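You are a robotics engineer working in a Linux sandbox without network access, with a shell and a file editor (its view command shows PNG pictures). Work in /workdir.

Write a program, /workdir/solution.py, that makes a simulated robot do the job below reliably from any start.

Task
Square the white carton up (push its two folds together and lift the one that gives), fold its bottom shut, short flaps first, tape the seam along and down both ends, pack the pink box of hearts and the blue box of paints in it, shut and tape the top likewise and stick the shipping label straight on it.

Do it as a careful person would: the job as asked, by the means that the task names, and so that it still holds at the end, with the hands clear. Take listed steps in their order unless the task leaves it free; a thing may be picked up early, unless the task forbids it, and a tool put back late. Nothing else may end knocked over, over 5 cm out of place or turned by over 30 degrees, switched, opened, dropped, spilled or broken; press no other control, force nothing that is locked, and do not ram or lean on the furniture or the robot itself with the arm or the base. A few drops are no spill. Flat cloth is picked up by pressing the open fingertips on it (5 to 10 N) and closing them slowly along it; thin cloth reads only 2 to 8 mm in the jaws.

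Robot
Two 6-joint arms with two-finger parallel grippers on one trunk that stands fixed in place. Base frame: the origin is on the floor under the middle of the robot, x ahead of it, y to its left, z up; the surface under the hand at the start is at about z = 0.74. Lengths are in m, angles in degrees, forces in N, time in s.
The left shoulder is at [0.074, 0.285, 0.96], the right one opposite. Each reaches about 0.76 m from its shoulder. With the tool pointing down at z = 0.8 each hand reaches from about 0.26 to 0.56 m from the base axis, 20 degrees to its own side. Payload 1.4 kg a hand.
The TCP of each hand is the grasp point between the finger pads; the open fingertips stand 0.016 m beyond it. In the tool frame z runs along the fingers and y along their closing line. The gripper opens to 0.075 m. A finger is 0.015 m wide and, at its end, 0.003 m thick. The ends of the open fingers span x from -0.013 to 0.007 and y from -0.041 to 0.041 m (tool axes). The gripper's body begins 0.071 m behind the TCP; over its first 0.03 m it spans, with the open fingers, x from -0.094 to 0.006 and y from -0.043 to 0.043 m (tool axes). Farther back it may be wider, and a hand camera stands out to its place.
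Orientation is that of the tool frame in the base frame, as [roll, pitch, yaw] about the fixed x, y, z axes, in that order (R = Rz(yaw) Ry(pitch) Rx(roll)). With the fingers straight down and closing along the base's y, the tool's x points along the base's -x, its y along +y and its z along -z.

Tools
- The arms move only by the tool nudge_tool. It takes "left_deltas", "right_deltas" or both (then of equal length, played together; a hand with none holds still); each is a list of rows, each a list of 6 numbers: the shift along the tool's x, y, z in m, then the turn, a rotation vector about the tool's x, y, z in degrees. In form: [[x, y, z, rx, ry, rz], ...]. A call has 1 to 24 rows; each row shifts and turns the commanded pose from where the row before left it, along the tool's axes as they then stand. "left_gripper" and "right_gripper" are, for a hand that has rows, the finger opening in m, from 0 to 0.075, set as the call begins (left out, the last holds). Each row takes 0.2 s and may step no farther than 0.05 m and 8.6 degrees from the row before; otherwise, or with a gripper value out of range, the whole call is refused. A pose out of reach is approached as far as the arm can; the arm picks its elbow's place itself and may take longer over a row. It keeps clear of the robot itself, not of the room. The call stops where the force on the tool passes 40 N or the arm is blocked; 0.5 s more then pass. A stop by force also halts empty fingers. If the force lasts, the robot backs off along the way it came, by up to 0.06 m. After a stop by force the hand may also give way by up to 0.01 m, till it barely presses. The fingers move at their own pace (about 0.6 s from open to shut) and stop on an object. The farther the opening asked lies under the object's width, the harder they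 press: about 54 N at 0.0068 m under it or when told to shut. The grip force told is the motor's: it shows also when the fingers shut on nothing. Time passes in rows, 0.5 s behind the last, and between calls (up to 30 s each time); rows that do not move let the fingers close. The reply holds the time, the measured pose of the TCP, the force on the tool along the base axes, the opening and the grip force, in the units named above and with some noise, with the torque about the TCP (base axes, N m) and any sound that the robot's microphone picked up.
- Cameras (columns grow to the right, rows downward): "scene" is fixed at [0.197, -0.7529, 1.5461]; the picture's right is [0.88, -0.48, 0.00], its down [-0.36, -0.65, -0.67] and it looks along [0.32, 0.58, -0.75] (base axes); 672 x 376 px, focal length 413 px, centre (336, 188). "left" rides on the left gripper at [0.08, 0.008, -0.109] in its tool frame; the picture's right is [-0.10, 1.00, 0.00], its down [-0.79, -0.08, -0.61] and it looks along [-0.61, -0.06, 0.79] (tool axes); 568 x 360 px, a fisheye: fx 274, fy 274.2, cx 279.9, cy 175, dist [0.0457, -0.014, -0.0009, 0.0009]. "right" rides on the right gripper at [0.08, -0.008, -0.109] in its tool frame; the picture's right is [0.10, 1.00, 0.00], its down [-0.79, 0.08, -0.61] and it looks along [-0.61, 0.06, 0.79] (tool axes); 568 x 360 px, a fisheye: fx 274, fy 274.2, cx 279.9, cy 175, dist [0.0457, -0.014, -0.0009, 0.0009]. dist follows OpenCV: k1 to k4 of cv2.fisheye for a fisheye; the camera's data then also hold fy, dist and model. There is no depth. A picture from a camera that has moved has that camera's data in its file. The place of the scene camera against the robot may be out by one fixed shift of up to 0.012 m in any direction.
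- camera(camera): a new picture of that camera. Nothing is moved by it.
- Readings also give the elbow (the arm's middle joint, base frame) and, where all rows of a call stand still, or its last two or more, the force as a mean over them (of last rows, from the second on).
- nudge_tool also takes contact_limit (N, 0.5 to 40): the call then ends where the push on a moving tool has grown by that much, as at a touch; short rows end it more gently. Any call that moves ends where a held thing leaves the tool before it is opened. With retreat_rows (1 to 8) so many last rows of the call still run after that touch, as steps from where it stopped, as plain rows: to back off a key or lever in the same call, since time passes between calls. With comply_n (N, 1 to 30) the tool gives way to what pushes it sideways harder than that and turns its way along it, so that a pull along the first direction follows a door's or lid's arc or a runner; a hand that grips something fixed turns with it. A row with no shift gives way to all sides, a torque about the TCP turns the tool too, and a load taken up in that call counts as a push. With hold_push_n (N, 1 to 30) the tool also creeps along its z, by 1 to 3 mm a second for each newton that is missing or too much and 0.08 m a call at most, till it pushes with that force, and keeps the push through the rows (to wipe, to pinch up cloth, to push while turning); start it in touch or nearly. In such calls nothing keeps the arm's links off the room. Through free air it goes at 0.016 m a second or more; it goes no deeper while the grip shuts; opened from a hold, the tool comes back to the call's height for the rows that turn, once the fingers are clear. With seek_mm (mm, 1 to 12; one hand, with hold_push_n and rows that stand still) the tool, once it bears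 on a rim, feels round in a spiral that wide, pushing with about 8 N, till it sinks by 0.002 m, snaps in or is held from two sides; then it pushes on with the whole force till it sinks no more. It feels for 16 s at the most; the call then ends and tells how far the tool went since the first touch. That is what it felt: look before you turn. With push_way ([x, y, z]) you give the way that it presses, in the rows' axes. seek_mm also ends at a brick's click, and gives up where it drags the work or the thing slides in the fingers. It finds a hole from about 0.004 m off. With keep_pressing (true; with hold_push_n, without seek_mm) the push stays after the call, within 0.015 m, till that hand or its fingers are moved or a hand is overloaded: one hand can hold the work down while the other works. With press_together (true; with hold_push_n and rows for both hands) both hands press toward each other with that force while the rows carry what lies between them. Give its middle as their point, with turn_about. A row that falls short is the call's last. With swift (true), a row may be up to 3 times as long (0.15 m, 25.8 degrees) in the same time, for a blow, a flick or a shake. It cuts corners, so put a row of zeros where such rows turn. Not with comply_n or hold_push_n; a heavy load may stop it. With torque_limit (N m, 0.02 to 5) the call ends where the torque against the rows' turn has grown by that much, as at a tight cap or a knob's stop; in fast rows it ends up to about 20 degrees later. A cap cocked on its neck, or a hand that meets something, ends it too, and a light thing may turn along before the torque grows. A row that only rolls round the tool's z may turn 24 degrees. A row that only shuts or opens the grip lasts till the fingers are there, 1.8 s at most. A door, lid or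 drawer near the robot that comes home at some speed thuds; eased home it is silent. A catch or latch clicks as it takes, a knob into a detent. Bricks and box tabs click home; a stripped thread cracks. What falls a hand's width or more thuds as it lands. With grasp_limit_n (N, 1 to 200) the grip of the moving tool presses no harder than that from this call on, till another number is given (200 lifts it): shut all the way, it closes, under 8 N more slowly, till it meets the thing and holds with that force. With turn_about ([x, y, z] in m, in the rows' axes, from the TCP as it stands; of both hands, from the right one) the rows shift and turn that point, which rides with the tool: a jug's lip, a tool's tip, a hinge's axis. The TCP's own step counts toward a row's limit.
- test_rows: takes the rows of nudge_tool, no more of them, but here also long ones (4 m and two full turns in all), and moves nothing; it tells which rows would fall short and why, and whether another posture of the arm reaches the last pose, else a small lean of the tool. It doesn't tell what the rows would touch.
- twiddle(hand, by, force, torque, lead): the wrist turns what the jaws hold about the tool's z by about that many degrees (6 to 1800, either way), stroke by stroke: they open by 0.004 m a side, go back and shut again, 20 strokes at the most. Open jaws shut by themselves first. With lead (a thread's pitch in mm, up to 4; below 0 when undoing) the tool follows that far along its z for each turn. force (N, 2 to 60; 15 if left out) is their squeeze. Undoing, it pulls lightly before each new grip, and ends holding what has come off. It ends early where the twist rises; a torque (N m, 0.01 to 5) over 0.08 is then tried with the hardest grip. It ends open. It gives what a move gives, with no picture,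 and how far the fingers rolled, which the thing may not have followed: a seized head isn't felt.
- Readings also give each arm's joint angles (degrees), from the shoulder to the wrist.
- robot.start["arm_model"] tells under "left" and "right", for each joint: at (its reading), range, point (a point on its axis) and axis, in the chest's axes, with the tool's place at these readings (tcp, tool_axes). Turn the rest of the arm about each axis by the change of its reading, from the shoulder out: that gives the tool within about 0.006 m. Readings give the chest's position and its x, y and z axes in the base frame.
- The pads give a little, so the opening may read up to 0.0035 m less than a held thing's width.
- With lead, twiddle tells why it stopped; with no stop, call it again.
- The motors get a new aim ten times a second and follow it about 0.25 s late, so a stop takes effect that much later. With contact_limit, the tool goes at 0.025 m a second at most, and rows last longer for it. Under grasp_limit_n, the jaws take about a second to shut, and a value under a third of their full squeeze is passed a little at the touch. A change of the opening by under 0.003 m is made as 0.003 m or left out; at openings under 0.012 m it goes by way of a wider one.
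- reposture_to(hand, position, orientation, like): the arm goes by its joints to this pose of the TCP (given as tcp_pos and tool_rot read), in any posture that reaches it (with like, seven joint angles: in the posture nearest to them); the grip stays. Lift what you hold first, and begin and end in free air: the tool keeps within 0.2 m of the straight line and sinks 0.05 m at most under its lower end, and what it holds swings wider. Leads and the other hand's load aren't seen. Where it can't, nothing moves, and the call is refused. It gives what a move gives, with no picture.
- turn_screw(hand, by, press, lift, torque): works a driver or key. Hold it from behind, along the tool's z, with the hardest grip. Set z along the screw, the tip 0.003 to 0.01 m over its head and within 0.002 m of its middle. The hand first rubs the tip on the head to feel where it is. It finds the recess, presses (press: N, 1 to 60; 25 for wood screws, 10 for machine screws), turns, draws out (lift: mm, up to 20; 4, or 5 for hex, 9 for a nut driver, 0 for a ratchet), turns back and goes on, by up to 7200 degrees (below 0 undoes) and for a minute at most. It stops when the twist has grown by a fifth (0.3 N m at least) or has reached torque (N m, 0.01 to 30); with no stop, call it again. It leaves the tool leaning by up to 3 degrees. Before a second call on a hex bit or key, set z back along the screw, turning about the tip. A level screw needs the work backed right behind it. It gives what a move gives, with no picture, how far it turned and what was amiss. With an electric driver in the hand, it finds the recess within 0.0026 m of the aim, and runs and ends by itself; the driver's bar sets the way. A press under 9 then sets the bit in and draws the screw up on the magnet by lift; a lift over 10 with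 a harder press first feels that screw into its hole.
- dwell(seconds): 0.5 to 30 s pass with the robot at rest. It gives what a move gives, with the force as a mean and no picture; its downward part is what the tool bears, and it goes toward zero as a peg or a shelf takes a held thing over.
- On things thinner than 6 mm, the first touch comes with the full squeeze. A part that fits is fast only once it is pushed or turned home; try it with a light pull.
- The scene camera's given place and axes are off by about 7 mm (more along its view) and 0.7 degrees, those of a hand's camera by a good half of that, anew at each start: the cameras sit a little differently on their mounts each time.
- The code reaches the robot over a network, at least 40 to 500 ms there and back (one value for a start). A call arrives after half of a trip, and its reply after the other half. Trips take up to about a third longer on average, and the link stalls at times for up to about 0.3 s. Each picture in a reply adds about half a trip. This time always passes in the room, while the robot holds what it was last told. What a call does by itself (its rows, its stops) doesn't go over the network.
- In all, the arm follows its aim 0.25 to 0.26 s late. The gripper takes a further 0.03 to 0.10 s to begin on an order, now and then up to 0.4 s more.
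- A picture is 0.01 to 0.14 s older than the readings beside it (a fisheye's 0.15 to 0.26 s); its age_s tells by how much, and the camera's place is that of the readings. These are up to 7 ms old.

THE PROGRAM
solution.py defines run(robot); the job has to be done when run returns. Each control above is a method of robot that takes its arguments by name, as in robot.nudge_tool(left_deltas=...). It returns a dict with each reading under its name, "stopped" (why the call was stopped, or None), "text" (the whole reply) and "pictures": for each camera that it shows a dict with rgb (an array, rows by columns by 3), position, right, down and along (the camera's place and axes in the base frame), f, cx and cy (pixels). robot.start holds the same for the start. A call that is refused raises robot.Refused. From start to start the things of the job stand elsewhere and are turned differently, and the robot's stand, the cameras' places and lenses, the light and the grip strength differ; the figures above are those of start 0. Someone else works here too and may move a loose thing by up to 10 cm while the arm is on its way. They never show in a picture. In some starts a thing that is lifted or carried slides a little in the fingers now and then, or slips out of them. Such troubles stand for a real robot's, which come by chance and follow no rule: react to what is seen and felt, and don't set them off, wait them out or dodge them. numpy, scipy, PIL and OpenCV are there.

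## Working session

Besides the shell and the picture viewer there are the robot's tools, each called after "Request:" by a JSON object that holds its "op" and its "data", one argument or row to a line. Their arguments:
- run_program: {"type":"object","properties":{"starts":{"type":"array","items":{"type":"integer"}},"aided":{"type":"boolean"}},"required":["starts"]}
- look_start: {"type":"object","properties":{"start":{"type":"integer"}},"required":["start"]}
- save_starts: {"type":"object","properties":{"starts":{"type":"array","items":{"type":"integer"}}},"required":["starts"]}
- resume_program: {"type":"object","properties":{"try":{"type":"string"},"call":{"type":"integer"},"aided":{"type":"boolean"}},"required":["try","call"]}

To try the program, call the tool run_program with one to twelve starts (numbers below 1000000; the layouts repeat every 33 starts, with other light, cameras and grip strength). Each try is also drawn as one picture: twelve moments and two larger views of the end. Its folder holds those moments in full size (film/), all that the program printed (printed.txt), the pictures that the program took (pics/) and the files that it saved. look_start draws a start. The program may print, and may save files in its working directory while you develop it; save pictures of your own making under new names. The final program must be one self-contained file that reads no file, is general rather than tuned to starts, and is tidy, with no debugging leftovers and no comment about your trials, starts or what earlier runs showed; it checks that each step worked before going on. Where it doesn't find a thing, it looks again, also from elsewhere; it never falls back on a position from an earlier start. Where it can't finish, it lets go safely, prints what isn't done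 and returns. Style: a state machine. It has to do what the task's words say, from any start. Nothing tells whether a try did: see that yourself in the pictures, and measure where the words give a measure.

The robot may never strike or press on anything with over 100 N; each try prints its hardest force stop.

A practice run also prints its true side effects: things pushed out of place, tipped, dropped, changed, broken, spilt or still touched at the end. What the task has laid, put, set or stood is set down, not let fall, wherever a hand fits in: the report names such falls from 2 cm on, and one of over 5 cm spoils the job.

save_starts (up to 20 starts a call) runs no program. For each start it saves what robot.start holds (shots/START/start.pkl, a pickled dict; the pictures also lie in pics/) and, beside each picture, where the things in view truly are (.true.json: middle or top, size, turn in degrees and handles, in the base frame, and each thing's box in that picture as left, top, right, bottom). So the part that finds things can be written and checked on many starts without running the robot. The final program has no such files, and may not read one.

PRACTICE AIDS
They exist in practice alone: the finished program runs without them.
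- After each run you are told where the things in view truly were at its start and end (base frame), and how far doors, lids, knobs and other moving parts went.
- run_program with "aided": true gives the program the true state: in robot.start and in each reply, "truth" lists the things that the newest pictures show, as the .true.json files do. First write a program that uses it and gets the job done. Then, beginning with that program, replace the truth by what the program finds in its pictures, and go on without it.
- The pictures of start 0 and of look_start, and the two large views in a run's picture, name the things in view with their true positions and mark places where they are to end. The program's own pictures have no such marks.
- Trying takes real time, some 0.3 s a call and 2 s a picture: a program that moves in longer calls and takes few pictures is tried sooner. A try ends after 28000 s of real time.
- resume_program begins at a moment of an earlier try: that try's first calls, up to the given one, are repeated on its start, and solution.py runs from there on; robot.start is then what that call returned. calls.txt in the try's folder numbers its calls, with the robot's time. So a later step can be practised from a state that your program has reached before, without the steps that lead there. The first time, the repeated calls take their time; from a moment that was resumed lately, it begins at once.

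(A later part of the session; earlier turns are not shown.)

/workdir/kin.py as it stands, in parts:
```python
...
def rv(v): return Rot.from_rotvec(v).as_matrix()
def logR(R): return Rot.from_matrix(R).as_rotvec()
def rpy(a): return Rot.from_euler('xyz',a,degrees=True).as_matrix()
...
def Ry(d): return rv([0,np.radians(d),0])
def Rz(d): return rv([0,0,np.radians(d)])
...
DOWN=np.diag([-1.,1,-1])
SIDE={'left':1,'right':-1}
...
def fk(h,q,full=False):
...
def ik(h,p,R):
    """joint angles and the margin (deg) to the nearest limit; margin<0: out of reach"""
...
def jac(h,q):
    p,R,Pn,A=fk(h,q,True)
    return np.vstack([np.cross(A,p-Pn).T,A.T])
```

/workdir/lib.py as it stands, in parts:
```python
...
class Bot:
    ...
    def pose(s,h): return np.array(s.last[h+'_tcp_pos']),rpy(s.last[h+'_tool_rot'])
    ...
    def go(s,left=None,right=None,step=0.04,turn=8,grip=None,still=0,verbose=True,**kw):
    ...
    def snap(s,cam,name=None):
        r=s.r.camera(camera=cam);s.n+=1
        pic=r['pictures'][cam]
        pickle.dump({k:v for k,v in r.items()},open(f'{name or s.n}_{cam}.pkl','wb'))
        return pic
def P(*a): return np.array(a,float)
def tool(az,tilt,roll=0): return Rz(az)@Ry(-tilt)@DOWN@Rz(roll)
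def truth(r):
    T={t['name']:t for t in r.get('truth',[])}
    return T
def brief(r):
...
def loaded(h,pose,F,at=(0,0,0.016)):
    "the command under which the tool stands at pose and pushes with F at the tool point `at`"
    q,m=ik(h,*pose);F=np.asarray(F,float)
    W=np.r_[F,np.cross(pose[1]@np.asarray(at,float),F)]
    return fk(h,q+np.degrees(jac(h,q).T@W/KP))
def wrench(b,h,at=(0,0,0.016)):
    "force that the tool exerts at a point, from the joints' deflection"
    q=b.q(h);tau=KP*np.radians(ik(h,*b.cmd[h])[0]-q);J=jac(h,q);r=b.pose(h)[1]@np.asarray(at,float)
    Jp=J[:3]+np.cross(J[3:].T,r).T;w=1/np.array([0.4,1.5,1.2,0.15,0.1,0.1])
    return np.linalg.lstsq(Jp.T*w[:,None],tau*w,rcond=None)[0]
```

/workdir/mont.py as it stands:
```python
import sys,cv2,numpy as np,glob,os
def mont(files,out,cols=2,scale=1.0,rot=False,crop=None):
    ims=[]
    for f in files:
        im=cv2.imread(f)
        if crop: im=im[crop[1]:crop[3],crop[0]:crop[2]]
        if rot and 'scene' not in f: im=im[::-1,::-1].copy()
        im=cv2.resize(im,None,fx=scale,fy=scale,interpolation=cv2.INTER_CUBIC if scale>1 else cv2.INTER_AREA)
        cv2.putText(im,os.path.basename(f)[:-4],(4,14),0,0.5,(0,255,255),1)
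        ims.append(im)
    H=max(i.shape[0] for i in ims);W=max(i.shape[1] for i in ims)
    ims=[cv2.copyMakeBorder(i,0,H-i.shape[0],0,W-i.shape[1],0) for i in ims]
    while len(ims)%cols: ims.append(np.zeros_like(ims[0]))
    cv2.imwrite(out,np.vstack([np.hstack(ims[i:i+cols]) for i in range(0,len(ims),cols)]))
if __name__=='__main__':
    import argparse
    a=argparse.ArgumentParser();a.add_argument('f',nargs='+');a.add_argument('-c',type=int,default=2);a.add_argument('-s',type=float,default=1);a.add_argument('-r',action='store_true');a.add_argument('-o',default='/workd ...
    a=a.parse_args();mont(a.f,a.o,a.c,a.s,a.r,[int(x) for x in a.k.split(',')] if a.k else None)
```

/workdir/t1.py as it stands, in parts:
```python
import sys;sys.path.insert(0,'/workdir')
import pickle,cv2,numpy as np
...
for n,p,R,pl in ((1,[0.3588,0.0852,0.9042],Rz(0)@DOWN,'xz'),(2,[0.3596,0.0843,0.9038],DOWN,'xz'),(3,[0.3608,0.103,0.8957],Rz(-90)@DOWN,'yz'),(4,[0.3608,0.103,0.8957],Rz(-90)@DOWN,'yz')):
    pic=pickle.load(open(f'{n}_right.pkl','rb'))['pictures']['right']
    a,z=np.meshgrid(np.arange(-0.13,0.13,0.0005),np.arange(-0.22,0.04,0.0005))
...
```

Request:
{"op": "run_program", "data": {
  "starts": [18],
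  "aided": true
}}

```text
start 18: the program ran to its end; ended at 34 s after 20 calls; force stops 0; side effects: ro carton right is still touched; ro carton left is still touched; picture: runs/011_start18/film.png
truly, at the start (base frame, m): white carton middle [0.378, -0.111, 0.742], turned -94.0 degrees; pink box of hearts middle [0.339, 0.121, 0.76], turned 117.0 degrees; white carton inside top [0.334, -0.108, 0.813], turned -94.0 degrees; blue box of paints middle [0.488, 0.243, 0.757], turned -82.0 degrees; shipping label middle [0.629, 0.124, 0.815], turned -79.0 degrees; white carton front bottom flap middle [0.292, -0.105, 0.742], turned to 0.0 degrees (shut 90.0, open 0.0); white carton left bottom flap middle [0.298, -0.076, 0.748], turned to 0.0 degrees (shut 90.0, open 0.0); white carton back bottom flap middle [0.283, -0.245, 0.751], turned to 0.0 degrees (shut 90.0, open 0.0); white carton left wall middle [0.38, -0.081, 0.748], turned to 2.0 degrees (shut 90.0, open 0.0); white carton back wall middle [0.37, -0.25, 0.751], turned to 178.0 degrees (shut 90.0, open 0.0); white carton right bottom flap middle [0.285, -0.275, 0.744], turned to -0.0 degrees (shut 90.0, open 0.0); white carton right wall middle [0.368, -0.281, 0.744], turned to 2.0 degrees (shut 90.0, open 0.0); white carton left top flap middle [0.463, -0.086, 0.748], turned to 0.0 degrees (shut 90.0, open 0.0); white carton front top flap middle [0.465, -0.116, 0.742], turned to 0.0 degrees (shut 90.0, open 0.0); white carton back top flap middle [0.456, -0.256, 0.751], turned to 0.0 degrees (shut 90.0, open 0.0); red tape gun middle [0.455, -0.464, 0.769], turned 21.0 degrees
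truly, at the end (base frame, m): white carton middle [0.379, -0.094, 0.756], turned -93.0 degrees; pink box of hearts middle [0.339, 0.121, 0.76], turned 117.0 degrees; white carton inside top [0.335, -0.082, 0.827], turned -93.0 degrees; shipping label middle [0.629, 0.124, 0.815], turned -79.0 degrees; white carton left wall middle [0.381, -0.064, 0.758], turned to 2.0 degrees (shut 90.0, open 0.0); white carton back wall middle [0.372, -0.231, 0.784], turned to 178.0 degrees (shut 90.0, open 0.0); white carton left top flap middle [0.463, -0.068, 0.758], turned to 0.0 degrees (shut 90.0, open 0.0); white carton right bottom flap middle [0.288, -0.258, 0.782], turned to -0.0 degrees (shut 90.0, open 0.0); white carton left bottom flap middle [0.299, -0.059, 0.757], turned to 0.0 degrees (shut 90.0, open 0.0); white carton back bottom flap middle [0.286, -0.227, 0.784], turned to 0.0 degrees (shut 90.0, open 0.0); white carton front top flap middle [0.466, -0.099, 0.756], turned to -0.0 degrees (shut 90.0, open 0.0); white carton back top flap middle [0.458, -0.236, 0.784], turned to 0.0 degrees (shut 90.0, open 0.0); white carton front bottom flap middle [0.293, -0.09, 0.756], turned to 0.2 degrees (shut 90.0, open 0.0); red tape gun middle [0.455, -0.464, 0.769], turned 21.0 degrees; label feeder middle [0.662, 0.13, 0.777], turned -79.0 degrees; carton leaflet middle [0.773, -0.241, 0.873], turned -100.0 degrees
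truly, parts that move: white carton front bottom flap turns from 90 (shut) to 0 (open) degrees: 0 at the start, 0 to 0.2 on the way, 0.2 at the end; white carton left bottom flap turns from 90 (shut) to 0 (open) degrees: 0 at the start, 0 to 0 on the way, 0 at the end; white carton back bottom flap turns from 90 (shut) to 0 (open) degrees: 0 at the start, 0 to 0 on the way, 0 at the end; white carton left wall turns from 90 (shut) to 0 (open) degrees: 2 at the start, 2 to 2 on the way, 2 at the end; white carton back wall turns from 90 (shut) to 0 (open) degrees: 178 at the start, 178 to 178 on the way, 178 at the end; white carton right bottom flap turns from 90 (shut) to 0 (open) degrees: -0 at the start, -0 to -0 on the way, -0 at the end; white carton right wall turns from 90 (shut) to 0 (open) degrees: 2 at the start, 2 to 2 on the way, 2 at the end; white carton left top flap turns from 90 (shut) to 0 (open) degrees: 0 at the start, 0 to 0 on the way, 0 at the end
0 [0.3898 0.0193 0.7544] [ 0.362  -0.3465  0.7572] [ 0.2 -1.5 -9.3] [ 0.6  1.3 -5.7] BW=178 LW=2 RW=2 B  carton [0.379, -0.101, 0.742] y-94.0 t0 | pe None
3 [0.3897 0.019  0.7545] [ 0.363  -0.34    0.7577] [ 0.2 -2.6 -9.5] [ 0.5  2.6 -3.3] BW=178 LW=2 RW=2 B carton [0.38, -0.095, 0.742] y-94.0 t0 | pe g None
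8 [0.3891 0.0173 0.7548] [ 0.3617 -0.3381  0.7579] [-0.1 -7.2 -9.4] [ 0.8  7.3 -2.9] BW=178 LW=2 RW=2 B carton [0.38, -0.095, 0.742] y-94.0 t0 | pe g None
14 [0.3889 0.0157 0.7556] [ 0.3617 -0.3362  0.758 ] [ -0.5 -12.7  -9.1] [ 1.1 12.9 -2.5] BW=178 LW=2 RW=2 B carton [0.379, -0.095, 0.742] y-94.0 t0 | pe  None
20 [0.3887 0.0136 0.7564] [ 0.3619 -0.3347  0.7582] [ -0.9 -18.5  -9.3] [ 1.5 18.6 -2.3] BW=178 LW=2 RW=2 B carton [0.379, -0.095, 0.742] y-93.0 t0 | pe  None
25 [0.3884 0.0118 0.7572] [ 0.3619 -0.3332  0.7582] [ -1.4 -22.9  -8.8] [ 1.5 23.  -1.1] BW=178 LW=2 RW=2 B carton [0.379, -0.094, 0.742] y-93.0 t0 | pe  None
30 [0.3885 0.0101 0.7581] [ 0.3617 -0.3319  0.7585] [ -1.8 -27.4  -8.3] [ 1.8 27.8 -0.7] BW=178 LW=2 RW=2 B arton [0.379, -0.094, 0.742] y-93.0 t0 | pe g None
0.005 [0.3884 0.0099 0.7582] [ 0.3622 -0.3319  0.759 ] [ -1.8 -27.4  -8.3] [ 1.1 27.3  2.8] BW=178 LW=2 RW=2 B arton [0.379, -0.094, 0.742] y-93.0 t0 | pe g None
0.01 [0.3884 0.0099 0.7582] [ 0.3623 -0.332   0.7624] [ -1.9 -27.4  -8.2] [ 0.7 27.1  3.7] BW=178 LW=2 RW=2 B carton [0.379, -0.094, 0.743] y-93.0 t1 | pe  None
0.015 [0.3884 0.0098 0.7582] [ 0.3628 -0.332   0.7672] [ -1.9 -27.   -7.8] [ 0.8 27.1  3.6] BW=178 LW=2 RW=2 B carton [0.379, -0.094, 0.744] y-93.0 t1 | pe  None
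0.02 [0.3884 0.0097 0.7583] [ 0.3628 -0.3319  0.7739] [ -1.9 -27.   -7.7] [ 1.  27.2  2.8] BW=178 LW=2 RW=2 B carton [0.379, -0.094, 0.746] y-93.0 t2 | pe  None
0.025 [0.3883 0.0096 0.7583] [ 0.3629 -0.3317  0.7786] [ -1.9 -27.   -7.7] [ 0.8 27.2  2.9] BW=178 LW=2 RW=2 B carton [0.379, -0.094, 0.748] y-93.0 t3 | pe  None
0.03 [0.388  0.0095 0.7584] [ 0.3628 -0.3314  0.7843] [ -1.9 -27.   -7.7] [ 0.8 27.   3.3] BW=178 LW=2 RW=2 B carton [0.379, -0.094, 0.749] y-93.0 t4 | pe  None
0.04 [0.3879 0.0094 0.7584] [ 0.3631 -0.3305  0.7947] [ -1.9 -27.   -7.7] [ 0.9 26.9  2.7] BW=178 LW=2 RW=2 B carton [0.379, -0.094, 0.752] y-93.0 t6 | pe  None
0.05 [0.3878 0.0092 0.7584] [ 0.3638 -0.3295  0.8057] [ -1.9 -27.   -7.7] [ 1.  26.9  1.8] BW=178 LW=2 RW=2 B  carton [0.379, -0.094, 0.755] y-93.0 t8 | pe None
```

```bash
cd /workdir; cat > solution.py <<'EOF'
import sys; sys.path.insert(0,'/workdir')
from lib import *
import time
def run(robot):
    b=Bot(robot)
    c=P(0.378,-0.111,0.74);u=Rz(-94)[:,0];w=Rz(-94)[:,1];Z=P(0,0,1)
    RL=tool(-94,38,-90);RR=tool(86,20)
    print(ik('left',P(0.38,0,0.76),RL))
    def tipL(du,z): return (c+u*du+Z*z-RL@[-0.003,0,0.016],RL)
    def tipR(du,z,R=RR): return (c+u*du+Z*z-R@[-0.003,0,0.016],R)
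    def rep(F): print(F,b.pose('left')[0],b.pose('right')[0],wrench(b,'left').round(1),wrench(b,'right').round(1),brief(b.last)[:18],brief(b.last)[55:100],b.last['stopped'])
    b.go(left=tipL(-0.125,0.06),right=tipR(0.265,0.08),grip={'left':0.0,'right':0.06},still=3,verbose=False)
    b.go(left=tipL(-0.115,0.0),right=tipR(0.262,0.003),still=3,step=0.02,verbose=False)
    for F in (0,3,8,14,20):
        b.go(left=loaded('left',tipL(-0.115,0.0),u*max(0,F-2)-Z*8),right=loaded('right',tipR(0.235,0.0),-u*F-Z*1),still=2,step=0.01,verbose=False)
        rep(F)
    b.snap('left');b.snap('right')
    for z in (0.005,0.01,0.015,0.02,0.03,0.04,0.05):
        b.go(right=loaded('right',tipR(0.235,z),-u*F),still=3,step=0.01,verbose=False)
        rep(z)
        if truth(b.last)['white carton back wall']['now']<172: break
    b.snap('scene');b.snap('left');b.snap('right')
EOF
```

```text
(no output)
```

Request:
{"op": "run_program", "data": {
  "starts": [18],
  "aided": true
}}

```text
start 18: the program ran to its end; ended at 27 s after 18 calls; force stops 0; side effects: ro carton is still touched; ro carton right is still touched; ro carton back is still touched; picture: runs/012_start18/film.png
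truly, at the start (base frame, m): white carton middle [0.378, -0.111, 0.742], turned -94.0 degrees; pink box of hearts middle [0.339, 0.121, 0.76], turned 117.0 degrees; white carton inside top [0.334, -0.108, 0.813], turned -94.0 degrees; blue box of paints middle [0.488, 0.243, 0.757], turned -82.0 degrees; shipping label middle [0.629, 0.124, 0.815], turned -79.0 degrees; white carton front bottom flap middle [0.292, -0.105, 0.742], turned to 0.0 degrees (shut 90.0, open 0.0); white carton left bottom flap middle [0.298, -0.076, 0.748], turned to 0.0 degrees (shut 90.0, open 0.0); white carton back bottom flap middle [0.283, -0.245, 0.751], turned to 0.0 degrees (shut 90.0, open 0.0); white carton left wall middle [0.38, -0.081, 0.748], turned to 2.0 degrees (shut 90.0, open 0.0); white carton back wall middle [0.37, -0.25, 0.751], turned to 178.0 degrees (shut 90.0, open 0.0); white carton right bottom flap middle [0.285, -0.275, 0.744], turned to -0.0 degrees (shut 90.0, open 0.0); white carton right wall middle [0.368, -0.281, 0.744], turned to 2.0 degrees (shut 90.0, open 0.0); white carton left top flap middle [0.463, -0.086, 0.748], turned to 0.0 degrees (shut 90.0, open 0.0); white carton front top flap middle [0.465, -0.116, 0.742], turned to 0.0 degrees (shut 90.0, open 0.0); white carton back top flap middle [0.456, -0.256, 0.751], turned to 0.0 degrees (shut 90.0, open 0.0); red tape gun middle [0.455, -0.464, 0.769], turned 21.0 degrees
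truly, at the end (base frame, m): white carton middle [0.38, -0.093, 0.742], turned -94.0 degrees; pink box of hearts middle [0.339, 0.121, 0.76], turned 117.0 degrees; white carton inside top [0.335, -0.09, 0.814], turned -94.0 degrees; blue box of paints middle [0.488, 0.243, 0.757], turned -82.0 degrees; shipping label middle [0.629, 0.124, 0.815], turned -79.0 degrees; white carton left wall middle [0.382, -0.06, 0.763], turned to 14.5 degrees (shut 90.0, open 0.0); white carton right wall middle [0.369, -0.261, 0.76], turned to 14.5 degrees (shut 90.0, open 0.0); white carton left bottom flap middle [0.3, -0.055, 0.764], turned to 0.0 degrees (shut 90.0, open 0.0); white carton back wall middle [0.371, -0.228, 0.781], turned to 165.5 degrees (shut 90.0, open 0.0); white carton right bottom flap middle [0.287, -0.255, 0.76], turned to -0.0 degrees (shut 90.0, open 0.0); white carton left top flap middle [0.464, -0.065, 0.763], turned to 0.0 degrees (shut 90.0, open 0.0); white carton right top flap middle [0.452, -0.266, 0.759], turned to -0.0 degrees (shut 90.0, open 0.0); white carton back bottom flap middle [0.285, -0.223, 0.781], turned to 0.0 degrees (shut 90.0, open 0.0); white carton front bottom flap middle [0.294, -0.087, 0.742], turned to 0.0 degrees (shut 90.0, open 0.0); white carton back top flap middle [0.458, -0.233, 0.781], turned to 0.0 degrees (shut 90.0, open 0.0); red tape gun middle [0.455, -0.464, 0.769], turned 21.0 degrees
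truly, parts that move: white carton front bottom flap turns from 90 (shut) to 0 (open) degrees: 0 at the start, 0 to 0 on the way, 0 at the end; white carton left bottom flap turns from 90 (shut) to 0 (open) degrees: 0 at the start, 0 to 0 on the way, 0 at the end; white carton back bottom flap turns from 90 (shut) to 0 (open) degrees: 0 at the start, 0 to 0 on the way, 0 at the end; white carton left wall turns from 90 (shut) to 0 (open) degrees: 2 at the start, 2 to 14.5 on the way, 14.5 at the end; white carton back wall turns from 90 (shut) to 0 (open) degrees: 178 at the start, 165.5 to 178 on the way, 165.5 at the end; white carton right bottom flap turns from 90 (shut) to 0 (open) degrees: -0 at the start, -0 to -0 on the way, -0 at the end; white carton right wall turns from 90 (shut) to 0 (open) degrees: 2 at the start, 2 to 14.5 on the way, 14.5 at the end; white carton left top flap turns from 90 (shut) to 0 (open) degrees: 0 at the start, 0 to 0 on the way, 0 at the end
(array([28.4378, 48.2394, 99.2534, 14.5953, 55.9093, 29.9704]), np.float64(53.909274009151375))
0 [0.3834 0.0203 0.7511] [ 0.3604 -0.3658  0.7565] [ 0.  -1.3 -7.2] [ 0.9  2.5 -6. ] BW=178 LW=2 RW=2 B carton [0.378, -0.111, 0.742] y-94.0 t0 | pe  None
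3 [0.3833 0.02   0.7512] [ 0.3611 -0.3628  0.7564] [ 0.  -2.4 -7.3] [ 1.1  4.9 -4.7] BW=178 LW=2 RW=2 B carton [0.378, -0.111, 0.742] y-94.0 t0 | pe  None
8 [0.3825 0.0185 0.7519] [ 0.3616 -0.3421  0.7568] [-0.3 -7.  -7.6] [ 0.5  5.5 -2.3] BW=178 LW=2 RW=2 B carton [0.38, -0.092, 0.742] y-93.0 t0 | pe g None
14 [0.3824 0.0173 0.7526] [ 0.3613 -0.3402  0.7568] [ -0.6 -12.6  -7.6] [ 0.8 11.2 -1.9] BW=178 LW=2 RW=2 B carton [0.38, -0.092, 0.742] y-93.0 t0 | pe g None
20 [0.3821 0.0158 0.7531] [ 0.3616 -0.3386  0.757 ] [ -1.  -18.3  -7.5] [ 1.1 16.9 -1.6] BW=178 LW=2 RW=2 B carton [0.38, -0.092, 0.742] y-93.0 t0 | pe g None
0.005 [0.3821 0.0157 0.7531] [ 0.3616 -0.3386  0.7573] [ -1.  -18.3  -7.5] [ 0.5 16.5  2.7] BW=178 LW=2 RW=2 B =-0 | carton [0.38, -0.092, 0.742] y-93.0 t0 None
0.01 [0.3821 0.0157 0.7531] [ 0.3613 -0.3384  0.7597] [ -1.  -18.3  -7.5] [ 0.1 16.3  4.6] BW=178 LW=2 RW=2 B =-0 | carton [0.38, -0.092, 0.743] y-94.0 t0 None
0.015 [0.3821 0.0157 0.7531] [ 0.3604 -0.3385  0.7647] [ -1.  -18.3  -7.6] [ 0.1 16.3  4.8] BW=178 LW=2 RW=2 B =-0 | carton [0.379, -0.092, 0.744] y-94.0 t1 None
0.02 [0.3821 0.0156 0.7531] [ 0.3593 -0.3382  0.769 ] [ -1.  -18.3  -7.6] [ 0.1 16.2  5.1] BW=178 LW=2 RW=2 B =-0 | carton [0.379, -0.092, 0.745] y-94.0 t2 None
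0.03 [0.3821 0.0155 0.7531] [ 0.3596 -0.3375  0.78  ] [ -1.  -18.2  -7.6] [ 0.3 16.1  3.9] BW=178 LW=2 RW=2 B =-0 | carton [0.379, -0.092, 0.748] y-94.0 t4 None
0.04 [0.3821 0.0151 0.7533] [ 0.3563 -0.334   0.79  ] [ -1.  -17.9  -7.2] [ 0.6 15.6  2.5] BW=166 LW=14 RW=14 Rt=-0 | carton [0.38, -0.093, 0.742] y-94.0 t None
```

```bash
cd /workdir
cat > lib.py <<'EOF'
import numpy as np, cv2, pickle, json, os
from kin import *
np.set_printoptions(precision=4,suppress=True,linewidth=200)
KP=np.array([80,80,80,10,10,10.]);Z=np.array([0,0,1.])
def P(*a): return np.array(a,float)
def tool(az,tilt,roll=0): return Rz(az)@Ry(-tilt)@DOWN@Rz(roll)
TIP=P(-0.003,0,0.016)
def tip(p,R,at=TIP): return (np.asarray(p,float)-R@at,R)
def truth(r): return {t['name']:t for t in r.get('truth',[])}
def brief(r):
    T=truth(r);o=[]
    for n,t in T.items():
        if 'now' in t:
            w=n.split()
            if len(w)>4 and abs(t['now'])<1.5: continue
            if len(w)==4 and w[2]!='back': continue
            o.append(w[2][0].upper()+(w[3][0] if len(w)>4 else 'W')+'=%.0f'%t['now'])
    s=' '.join(sorted(o,key=lambda a:(a[1],a[0])))
    for n in ('white carton',):
        if n in T: t=T[n];s+=f" |{t['centre']} y{t['yaw']:.0f} t{t['tilt']}"
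    return s
def loaded(h,pose,F,at=TIP):
    "the command under which the tool stands at pose and pushes with F at the tool point `at`"
    q,m=ik(h,*pose);F=np.asarray(F,float)
    W=np.r_[F,np.cross(pose[1]@np.asarray(at,float),F)]
    return fk(h,q+np.degrees(jac(h,q).T@W/KP))
def wrench(b,h,at=TIP):
    "force that the tool exerts at a point, from the joints' deflection"
    q=b.q(h);tau=KP*np.radians(ik(h,*b.cmd[h])[0]-q);J=jac(h,q);r=b.pose(h)[1]@np.asarray(at,float)
    Jp=J[:3]+np.cross(J[3:].T,r).T;w=1/np.array([0.4,1.5,1.2,0.15,0.1,0.1])
    return np.linalg.lstsq(Jp.T*w[:,None],tau*w,rcond=None)[0]
class Bot:
    def __init__(s,robot,resume=None):
        s.r=robot; s.last=robot.start; s.n=0; s.mem={}
        if resume:
            f=open(f'/workdir/runs/{resume[0]}/log.pkl','rb');s.n=resume[1]
            while True:
                e=pickle.load(f)
                if e['n']==s.n: break
            s.cmd=e['cmd'];s.last=e['last'];s.mem=e['mem']
        else: s.cmd={h:s.pose(h) for h in SIDE}
    def log(s,pic=None):
        s.n+=1
        with open('log.pkl','ab') as f: pickle.dump(dict(n=s.n,cmd=s.cmd,last={k:v for k,v in s.last.items() if k!='pictures'},mem=s.mem,pic=pic),f)
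    def pose(s,h): return np.array(s.last[h+'_tcp_pos']),rpy(s.last[h+'_tool_rot'])
    def tip(s,h,at=TIP): p,R=s.pose(h);return p+R@at
    def force(s,h): return np.array(s.last[h+'_contact_force'])
    def q(s,h): return np.array(s.last[h+'_joint angles'])[[0,1,3,4,5,6]]
    def rows(s,h,way,n):
        p,R=s.cmd[h];out=[]
        for (p1,R1),k in zip(way,n):
            p0,Ra=p,R;w=logR(Ra.T@R1)
            for i in range(1,k+1):
                pn=p0+(np.asarray(p1)-p0)*i/k;Rn=Ra@rv(w*i/k)
                out.append((list(R.T@(pn-p))+list(np.degrees(logR(R.T@Rn))),pn,Rn));p,R=pn,Rn
        return out
    def go(s,left=None,right=None,step=0.04,turn=8,grip=None,still=2,tag=None,**kw):
        W={h:(w if isinstance(w,list) else [w]) for h,w in (('left',left),('right',right)) if w is not None}
        m=len(next(iter(W.values())));n=[1]*m
        for h,way in W.items():
            p,R=s.cmd[h]
            for i,(p1,R1) in enumerate(way):
                n[i]=max(n[i],int(np.ceil(np.linalg.norm(p1-p)/step)),int(np.ceil(np.degrees(np.linalg.norm(logR(R.T@R1)))/turn)));p,R=np.asarray(p1),R1
        RW={h:s.rows(h,way,n) for h,way in W.items()}
        for h in RW:
            RW[h]+= [([0]*6,)+RW[h][-1][1:]]*still
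            q,mm=min((ik(h,r[1],r[2]) for r in RW[h]),key=lambda a:a[1])
            if mm<0: print('!! reach',h,round(mm,1),q.round())
        N=sum(n)+still
        for a in range(0,N,24):
            args={h+'_deltas':[[float(x) for x in r[0]] for r in RW[h][a:a+24]] for h in RW}
            if grip:
                for h,g in grip.items(): args[h+'_gripper']=g
            s.last=s.r.nudge_tool(**args,**kw)
            for h in RW: s.cmd[h]=RW[h][a:a+24][-1][1:]
            odd=[l for l in s.last['text'].split('\n') if not l.startswith(('left_','right_','time_s','chest','left joints','right joints','stops so'))]
            if odd: print('   >>',odd)
            if s.last['stopped']:
                for h in RW: s.cmd[h]=s.pose(h)
            s.log()
            if s.last['stopped']: break
        if tag is not None: s.rep(tag,W)
        return s.last['stopped']
    def rep(s,tag,hands=SIDE):
        print(f"#{s.n} {tag}",' '.join(f"{h[0]}{s.tip(h).round(3)} F{wrench(s,h).round(1)}" for h in hands),brief(s.last))
    def fix(s,left=None,right=None,n=2,tag=None,**kw):
        A={h:a for h,a in (('left',left),('right',right)) if a is not None}
        for i in range(n):
            W={}
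            for h,(p,R) in A.items():
                pm,Rm=s.pose(h);pc,Rc=s.cmd[h]
                W[h]=(pc+(p-pm),R@Rm.T@Rc)
            s.go(**W,tag=tag if i==n-1 else None,**kw)
    def dwell(s,t,tag=None):
        s.last=s.r.dwell(seconds=t);s.log()
        if tag: s.rep(tag)
    def snap(s,*cams):
        for cam in cams:
            r=s.r.camera(camera=cam)
            pic=r['pictures'][cam]
            if 'truth' in r: s.last=dict(s.last,truth=r['truth'])
            s.log(dict({k:v for k,v in pic.items() if k!='rgb'},cam=cam))
        return pic
EOF
cat > solution.py <<'EOF'
import sys; sys.path.insert(0,'/workdir')
from lib import *
def run(robot):
    b=Bot(robot)
    c=P(0.378,-0.111,0.74);u=Rz(-94)[:,0];w=Rz(-94)[:,1]
    RL=tool(-94,38,-90);RR=tool(86,20)
    L=lambda du,z: tip(c+u*du+Z*z,RL)
    Rr=lambda du,z: tip(c+u*du+Z*z,RR)
    b.go(left=L(-0.125,0.06),right=Rr(0.265,0.08),grip={'left':0.0,'right':0.06})
    b.go(left=L(-0.115,0.0),right=Rr(0.262,0.003),still=3,step=0.02)
    for F in (0,3,8,14,22):
        b.go(left=loaded('left',L(-0.115,0.0),u*max(0,F-2)-Z*8),right=loaded('right',Rr(0.235,0.0),-u*F-Z*1),step=0.01)
    for z in (0.01,0.02,0.03,0.04,0.05):
        b.go(right=loaded('right',Rr(0.235,z),-u*F),step=0.01,tag=z)
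        if truth(b.last)['white carton back wall']['now']<172: break
    for a,F in ((20,12),(30,8),(45,5),(60,3),(75,3),(90,2),(105,2)):
        r=0.14;s,cs=np.sin(np.radians(a)),np.cos(np.radians(a))
        b.go(left=loaded('left',L(-0.12,0.0),-Z*8),right=loaded('right',Rr(0.085+r*cs+0.007,r*s-0.01),-(u*cs+Z*s)*F),step=0.01,tag=a)
    b.snap('scene')
    b.go(right=Rr(0.13,0.135),step=0.01,tag='rel')
    b.go(right=Rr(0.20,0.2),step=0.01,tag='rel')
    b.dwell(3,'dw');b.dwell(20,'dw')
    b.snap('scene','right','left')
EOF
```

```text
(no output)
```

Request:
{"op": "run_program", "data": {
  "starts": [18],
  "aided": true
}}

```text
start 18: the program ran to its end; ended at 66 s after 25 calls; force stops 0; side effects: none; picture: runs/013_start18/film.png
truly, at the start (base frame, m): white carton middle [0.378, -0.111, 0.742], turned -94.0 degrees; pink box of hearts middle [0.339, 0.121, 0.76], turned 117.0 degrees; white carton inside top [0.334, -0.108, 0.813], turned -94.0 degrees; blue box of paints middle [0.488, 0.243, 0.757], turned -82.0 degrees; shipping label middle [0.629, 0.124, 0.815], turned -79.0 degrees; white carton front bottom flap middle [0.292, -0.105, 0.742], turned to 0.0 degrees (shut 90.0, open 0.0); white carton left bottom flap middle [0.298, -0.076, 0.748], turned to 0.0 degrees (shut 90.0, open 0.0); white carton back bottom flap middle [0.283, -0.245, 0.751], turned to 0.0 degrees (shut 90.0, open 0.0); white carton left wall middle [0.38, -0.081, 0.748], turned to 2.0 degrees (shut 90.0, open 0.0); white carton back wall middle [0.37, -0.25, 0.751], turned to 178.0 degrees (shut 90.0, open 0.0); white carton right bottom flap middle [0.285, -0.275, 0.744], turned to -0.0 degrees (shut 90.0, open 0.0); white carton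 right wall middle [0.368, -0.281, 0.744], turned to 2.0 degrees (shut 90.0, open 0.0); white carton left top flap middle [0.463, -0.086, 0.748], turned to 0.0 degrees (shut 90.0, open 0.0); white carton front top flap middle [0.465, -0.116, 0.742], turned to 0.0 degrees (shut 90.0, open 0.0); white carton back top flap middle [0.456, -0.256, 0.751], turned to 0.0 degrees (shut 90.0, open 0.0); red tape gun middle [0.455, -0.464, 0.769], turned 21.0 degrees
truly, at the end (base frame, m): white carton middle [0.383, -0.085, 0.742], turned -95.0 degrees; pink box of hearts middle [0.339, 0.121, 0.76], turned 117.0 degrees; white carton inside top [0.339, -0.081, 0.813], turned -95.0 degrees; blue box of paints middle [0.488, 0.243, 0.757], turned -82.0 degrees; shipping label middle [0.629, 0.124, 0.815], turned -79.0 degrees; white carton left wall middle [0.387, -0.035, 0.793], turned to 42.9 degrees (shut 90.0, open 0.0); white carton left bottom flap middle [0.305, -0.028, 0.793], turned to 0.0 degrees (shut 90.0, open 0.0); white carton left top flap middle [0.47, -0.042, 0.793], turned to 0.0 degrees (shut 90.0, open 0.0); white carton front bottom flap middle [0.297, -0.077, 0.742], turned to 0.1 degrees (shut 90.0, open 0.0); white carton back wall middle [0.375, -0.187, 0.841], turned to 137.1 degrees (shut 90.0, open 0.0); white carton right wall middle [0.37, -0.237, 0.79], turned to 42.9 degrees (shut 90.0, open 0.0); white carton back bottom flap middle [0.289, -0.179, 0.841], turned to 0.0 degrees (shut 90.0, open 0.0); white carton back top flap middle [0.461, -0.194, 0.841], turned to 0.0 degrees (shut 90.0, open 0.0); white carton right bottom flap middle [0.288, -0.23, 0.79], turned to -0.0 degrees (shut 90.0, open 0.0); white carton right top flap middle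 [0.452, -0.243, 0.79], turned to 0.1 degrees (shut 90.0, open 0.0); red tape gun middle [0.455, -0.464, 0.769], turned 21.0 degrees
truly, parts that move: white carton front bottom flap turns from 90 (shut) to 0 (open) degrees: 0 at the start, 0 to 0.1 on the way, 0.1 at the end; white carton left bottom flap turns from 90 (shut) to 0 (open) degrees: 0 at the start, 0 to 0 on the way, 0 at the end; white carton back bottom flap turns from 90 (shut) to 0 (open) degrees: 0 at the start, 0 to 0 on the way, 0 at the end; white carton left wall turns from 90 (shut) to 0 (open) degrees: 2 at the start, 2 to 98 on the way, 42.9 at the end; white carton back wall turns from 90 (shut) to 0 (open) degrees: 178 at the start, 82 to 178 on the way, 137.1 at the end; white carton right bottom flap turns from 90 (shut) to 0 (open) degrees: -0 at the start, -0 to -0 on the way, -0 at the end; white carton right wall turns from 90 (shut) to 0 (open) degrees: 2 at the start, 2 to 98 on the way, 42.9 at the end; white carton left top flap turns from 90 (shut) to 0 (open) degrees: 0 at the start, 0 to 0 on the way, 0 at the end
#8 0.01 r[ 0.362 -0.329  0.746] F[ 0.1 18.1  3.6] BW=178 |[0.382, -0.092, 0.743] y-94 t0
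#9 0.02 r[ 0.361 -0.328  0.756] F[ 0.1 18.   4.1] BW=178 |[0.382, -0.092, 0.745] y-94 t2
#10 0.03 r[ 0.355 -0.326  0.766] F[ 0.9 17.9  2.5] BW=171 |[0.383, -0.092, 0.742] y-94 t1
#11 20 l[0.388 0.018 0.738] F[-0.2 -3.3 -9.7] r[ 0.357 -0.32   0.77 ] F[-0.   8.3 -2.2] BW=168 |[0.385, -0.084, 0.742] y-94 t1
#12 30 l[0.388 0.018 0.738] F[-0.2 -3.3 -9.7] r[ 0.354 -0.318  0.788] F[-0.5  5.2  0.8] BW=170 |[0.385, -0.084, 0.748] y-94 t4
#13 45 l[0.388 0.018 0.738] F[-0.2 -3.3 -9.7] r[ 0.356 -0.313  0.816] F[-0.3  5.3  3.2] BW=170 |[0.384, -0.083, 0.757] y-94 t8
#14 60 l[0.388 0.018 0.738] F[-0.2 -3.3 -9.7] r[ 0.359 -0.306  0.84 ] F[-0.   8.1  3.8] BW=170 |[0.383, -0.082, 0.764] y-95 t13
#15 75 l[0.388 0.018 0.738] F[-0.2 -3.3 -9.7] r[ 0.359 -0.268  0.854] F[-0.3  6.6  3.5] BW=127 |[0.383, -0.084, 0.742] y-95 t0
#16 90 l[0.388 0.018 0.738] F[-0.2 -3.3 -9.7] r[ 0.362 -0.235  0.872] F[ 1.1  6.2 -6.1] BW=111 |[0.383, -0.084, 0.743] y-95 t1
#17 105 l[0.388 0.018 0.738] F[-0.2 -3.3 -9.7] r[ 0.367 -0.172  0.881] F[  2.4   1.8 -12.7] BW=83 |[0.383, -0.085, 0.744] y-95 t1
#19 rel r[ 0.371 -0.242  0.876] F[ 0.3  0.5 -0.5] BW=137 |[0.383, -0.085, 0.742] y-95 t0
#20 rel r[ 0.361 -0.311  0.93 ] F[ 0.1 -0.4  6.4] BW=137 |[0.383, -0.085, 0.742] y-95 t0
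#21 dw l[0.388 0.018 0.738] F[-0.2 -3.2 -9.6] r[ 0.361 -0.311  0.931] F[ 0.  -0.4  6.1] BW=137 |[0.383, -0.085, 0.742] y-95 t0
#22 dw l[0.388 0.018 0.738] F[-0.2 -3.2 -9.6] r[ 0.363 -0.311  0.933] F[-0.  -0.1  4.2] BW=137 |[0.383, -0.085, 0.742] y-95 t0
```

```bash
cd /workdir; cat > solution.py <<'EOF'
import sys; sys.path.insert(0,'/workdir')
from lib import *
def run(robot):
    b=Bot(robot,('013_start18',17))
    c=P(0.383,-0.085,0.74);u=Rz(-95)[:,0];w=Rz(-95)[:,1]
    RL=tool(-94,38,-90);RR=tool(86,20)
    L=lambda du,z: tip(c+u*du+Z*z,RL)
    Rr=lambda du,z: tip(c+u*du+Z*z,RR)
    b.go(left=[L(-0.11,0.02),L(-0.18,0.10),L(-0.30,0.22)],tag='away')
    def arc(a,d=0.0,F=8):
        r=0.14;s,cs=np.sin(np.radians(a)),np.cos(np.radians(a))
        return loaded('right',Rr(0.1+r*cs-0.012+d,r*s+0.002),-Z*F)
    for top in (120,135,150):
        b.go(right=[arc(a) for a in range(100,top+1,5)],step=0.01,tag=top)
        b.go(right=[arc(a,F=2) for a in range(top,50,-10)]+[Rr(0.17,0.17)],step=0.01,tag='rel')
        th=180-truth(b.last)['white carton back wall']['now']
        b.dwell(3,'dw')
        b.snap('scene')
        c=np.array(truth(b.last)['white carton']['centre'])*[1,1,0]+[0,0,0.74]
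        b.go(right=[Rr(0.1+0.14*np.cos(np.radians(th))-0.012,0.17)]+[arc(a,F=6) for a in range(int(th),101,5)],step=0.01,tag='again')
EOF
```

```text
(no output)
```

Request:
{"op": "resume_program", "data": {
  "try": "013_start18",
  "call": 17,
  "aided": true
}}

```text
start 18: the program ran to its end; ended at 116 s after 22 calls; force stops 0; side effects: none; picture: runs/014_start18/film.png
truly, at the start (base frame, m): white carton middle [0.378, -0.111, 0.742], turned -94.0 degrees; pink box of hearts middle [0.339, 0.121, 0.76], turned 117.0 degrees; white carton inside top [0.334, -0.108, 0.813], turned -94.0 degrees; blue box of paints middle [0.488, 0.243, 0.757], turned -82.0 degrees; shipping label middle [0.629, 0.124, 0.815], turned -79.0 degrees; white carton front bottom flap middle [0.292, -0.105, 0.742], turned to 0.0 degrees (shut 90.0, open 0.0); white carton left bottom flap middle [0.298, -0.076, 0.748], turned to 0.0 degrees (shut 90.0, open 0.0); white carton back bottom flap middle [0.283, -0.245, 0.751], turned to 0.0 degrees (shut 90.0, open 0.0); white carton left wall middle [0.38, -0.081, 0.748], turned to 2.0 degrees (shut 90.0, open 0.0); white carton back wall middle [0.37, -0.25, 0.751], turned to 178.0 degrees (shut 90.0, open 0.0); white carton right bottom flap middle [0.285, -0.275, 0.744], turned to -0.0 degrees (shut 90.0, open 0.0); white carton right wall middle [0.368, -0.281, 0.744], turned to 2.0 degrees (shut 90.0, open 0.0); white carton left top flap middle [0.463, -0.086, 0.748], turned to 0.0 degrees (shut 90.0, open 0.0); white carton front top flap middle [0.465, -0.116, 0.742], turned to 0.0 degrees (shut 90.0, open 0.0); white carton back top flap middle [0.456, -0.256, 0.751], turned to 0.0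 degrees (shut 90.0, open 0.0); red tape gun middle [0.455, -0.464, 0.769], turned 21.0 degrees
truly, at the end (base frame, m): white carton middle [0.379, 0.059, 0.746], turned -78.0 degrees; pink box of hearts middle [0.327, 0.179, 0.76], turned 102.0 degrees; white carton inside top [0.336, 0.046, 0.818], turned -78.0 degrees; blue box of paints middle [0.488, 0.243, 0.757], turned -82.0 degrees; shipping label middle [0.629, 0.124, 0.815], turned -79.0 degrees; white carton back wall middle [0.405, -0.064, 0.812], turned to 151.3 degrees (shut 90.0, open 0.0); white carton back bottom flap middle [0.321, -0.083, 0.811], turned to 0.3 degrees (shut 90.0, open 0.0); white carton right wall middle [0.413, -0.101, 0.773], turned to 28.7 degrees (shut 90.0, open 0.0); white carton right bottom flap middle [0.333, -0.119, 0.773], turned to -0.0 degrees (shut 90.0, open 0.0); white carton back top flap middle [0.49, -0.046, 0.812], turned to 0.0 degrees (shut 90.0, open 0.0); white carton left wall middle [0.371, 0.096, 0.785], turned to 28.7 degrees (shut 90.0, open 0.0); white carton left bottom flap middle [0.29, 0.078, 0.785], turned to 0.9 degrees (shut 90.0, open 0.0); white carton front bottom flap middle [0.294, 0.04, 0.746], turned to 0.1 degrees (shut 90.0, open 0.0); white carton right top flap middle [0.494, -0.084, 0.773], turned to 0.1 degrees (shut 90.0, open 0.0); white carton left top flap middle [0.451, 0.113, 0.785], turned to 0.0 degrees (shut 90.0, open 0.0); white carton front top flap middle [0.463, 0.077, 0.747], turned to 0.6 degrees (shut 90.0, open 0.0)
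truly, parts that move: white carton front bottom flap turns from 90 (shut) to 0 (open) degrees: 0 at the start, 0 to 0.1 on the way, 0.1 at the end; white carton left bottom flap turns from 90 (shut) to 0 (open) degrees: 0 at the start, 0 to 1.8 on the way, 0.9 at the end; white carton back bottom flap turns from 90 (shut) to 0 (open) degrees: 0 at the start, 0 to 0.3 on the way, 0.3 at the end; white carton left wall turns from 90 (shut) to 0 (open) degrees: 2 at the start, 2 to 107.2 on the way, 28.7 at the end; white carton back wall turns from 90 (shut) to 0 (open) degrees: 178 at the start, 72.8 to 178 on the way, 151.3 at the end; white carton right bottom flap turns from 90 (shut) to 0 (open) degrees: -0 at the start, -0 to -0 on the way, -0 at the end; white carton right wall turns from 90 (shut) to 0 (open) degrees: 2 at the start, 2 to 107.2 on the way, 28.7 at the end; white carton left top flap turns from 90 (shut) to 0 (open) degrees: 0 at the start, 0 to 0 on the way, 0 at the end
#18 away l[0.406 0.216 0.95 ] F[-0.1  0.2  1.7] BW=82 |[0.383, -0.085, 0.742] y-95 t0
#19 120 r[ 0.365 -0.119  0.849] F[ 0.1  0.7 -3.3] BW=73 Lb=2 |[0.383, -0.043, 0.742] y-92 t0
#21 rel r[ 0.363 -0.256  0.9  ] F[-0.1 -0.2  5.5] BW=122 Lb=2 |[0.388, -0.012, 0.742] y-87 t0
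#22 dw l[0.407 0.216 0.952] F[-0.1  0.   1.3] r[ 0.364 -0.256  0.901] F[-0.  -0.2  5.5] BW=122 Lb=2 |[0.388, -0.012, 0.742] y-87 t0
#25 again r[ 0.368 -0.095  0.867] F[-0.2 -0.2 -0.3] BW=129 Lb=2 |[0.382, 0.01, 0.742] y-86 t0
#26 135 r[ 0.373 -0.027  0.82 ] F[-0.4  1.3 -1.6] BW=151 |[0.377, 0.042, 0.742] y-80 t0
#28 rel r[ 0.369 -0.183  0.899] F[-0.4 -0.4  6.3] BW=144 |[0.378, 0.042, 0.742] y-80 t0
#29 dw l[0.408 0.216 0.954] F[-0.2 -0.   1. ] r[ 0.369 -0.183  0.899] F[-0.4 -0.3  6. ] BW=144 |[0.378, 0.042, 0.742] y-80 t0
#32 again r[ 0.361 -0.044  0.866] F[-0.4 -0.1 -0.5] BW=144 |[0.378, 0.046, 0.742] y-80 t0
#33 150 r[0.366 0.045 0.789] F[-0.2  1.4 -2.4] BW=165 |[0.378, 0.058, 0.742] y-78 t0
#35 rel r[ 0.357 -0.129  0.899] F[-0.3 -0.7  6.7] BW=151 |[0.378, 0.058, 0.742] y-78 t0
#36 dw l[0.409 0.216 0.956] F[-0.3 -0.5  0.4] r[ 0.358 -0.129  0.901] F[-0.3 -0.6  6.2] BW=151 |[0.378, 0.058, 0.742] y-78 t0
#39 again r[ 0.362 -0.022  0.865] F[-0.6 -0.3 -0.6] BW=151 |[0.379, 0.059, 0.746] y-78 t3
```

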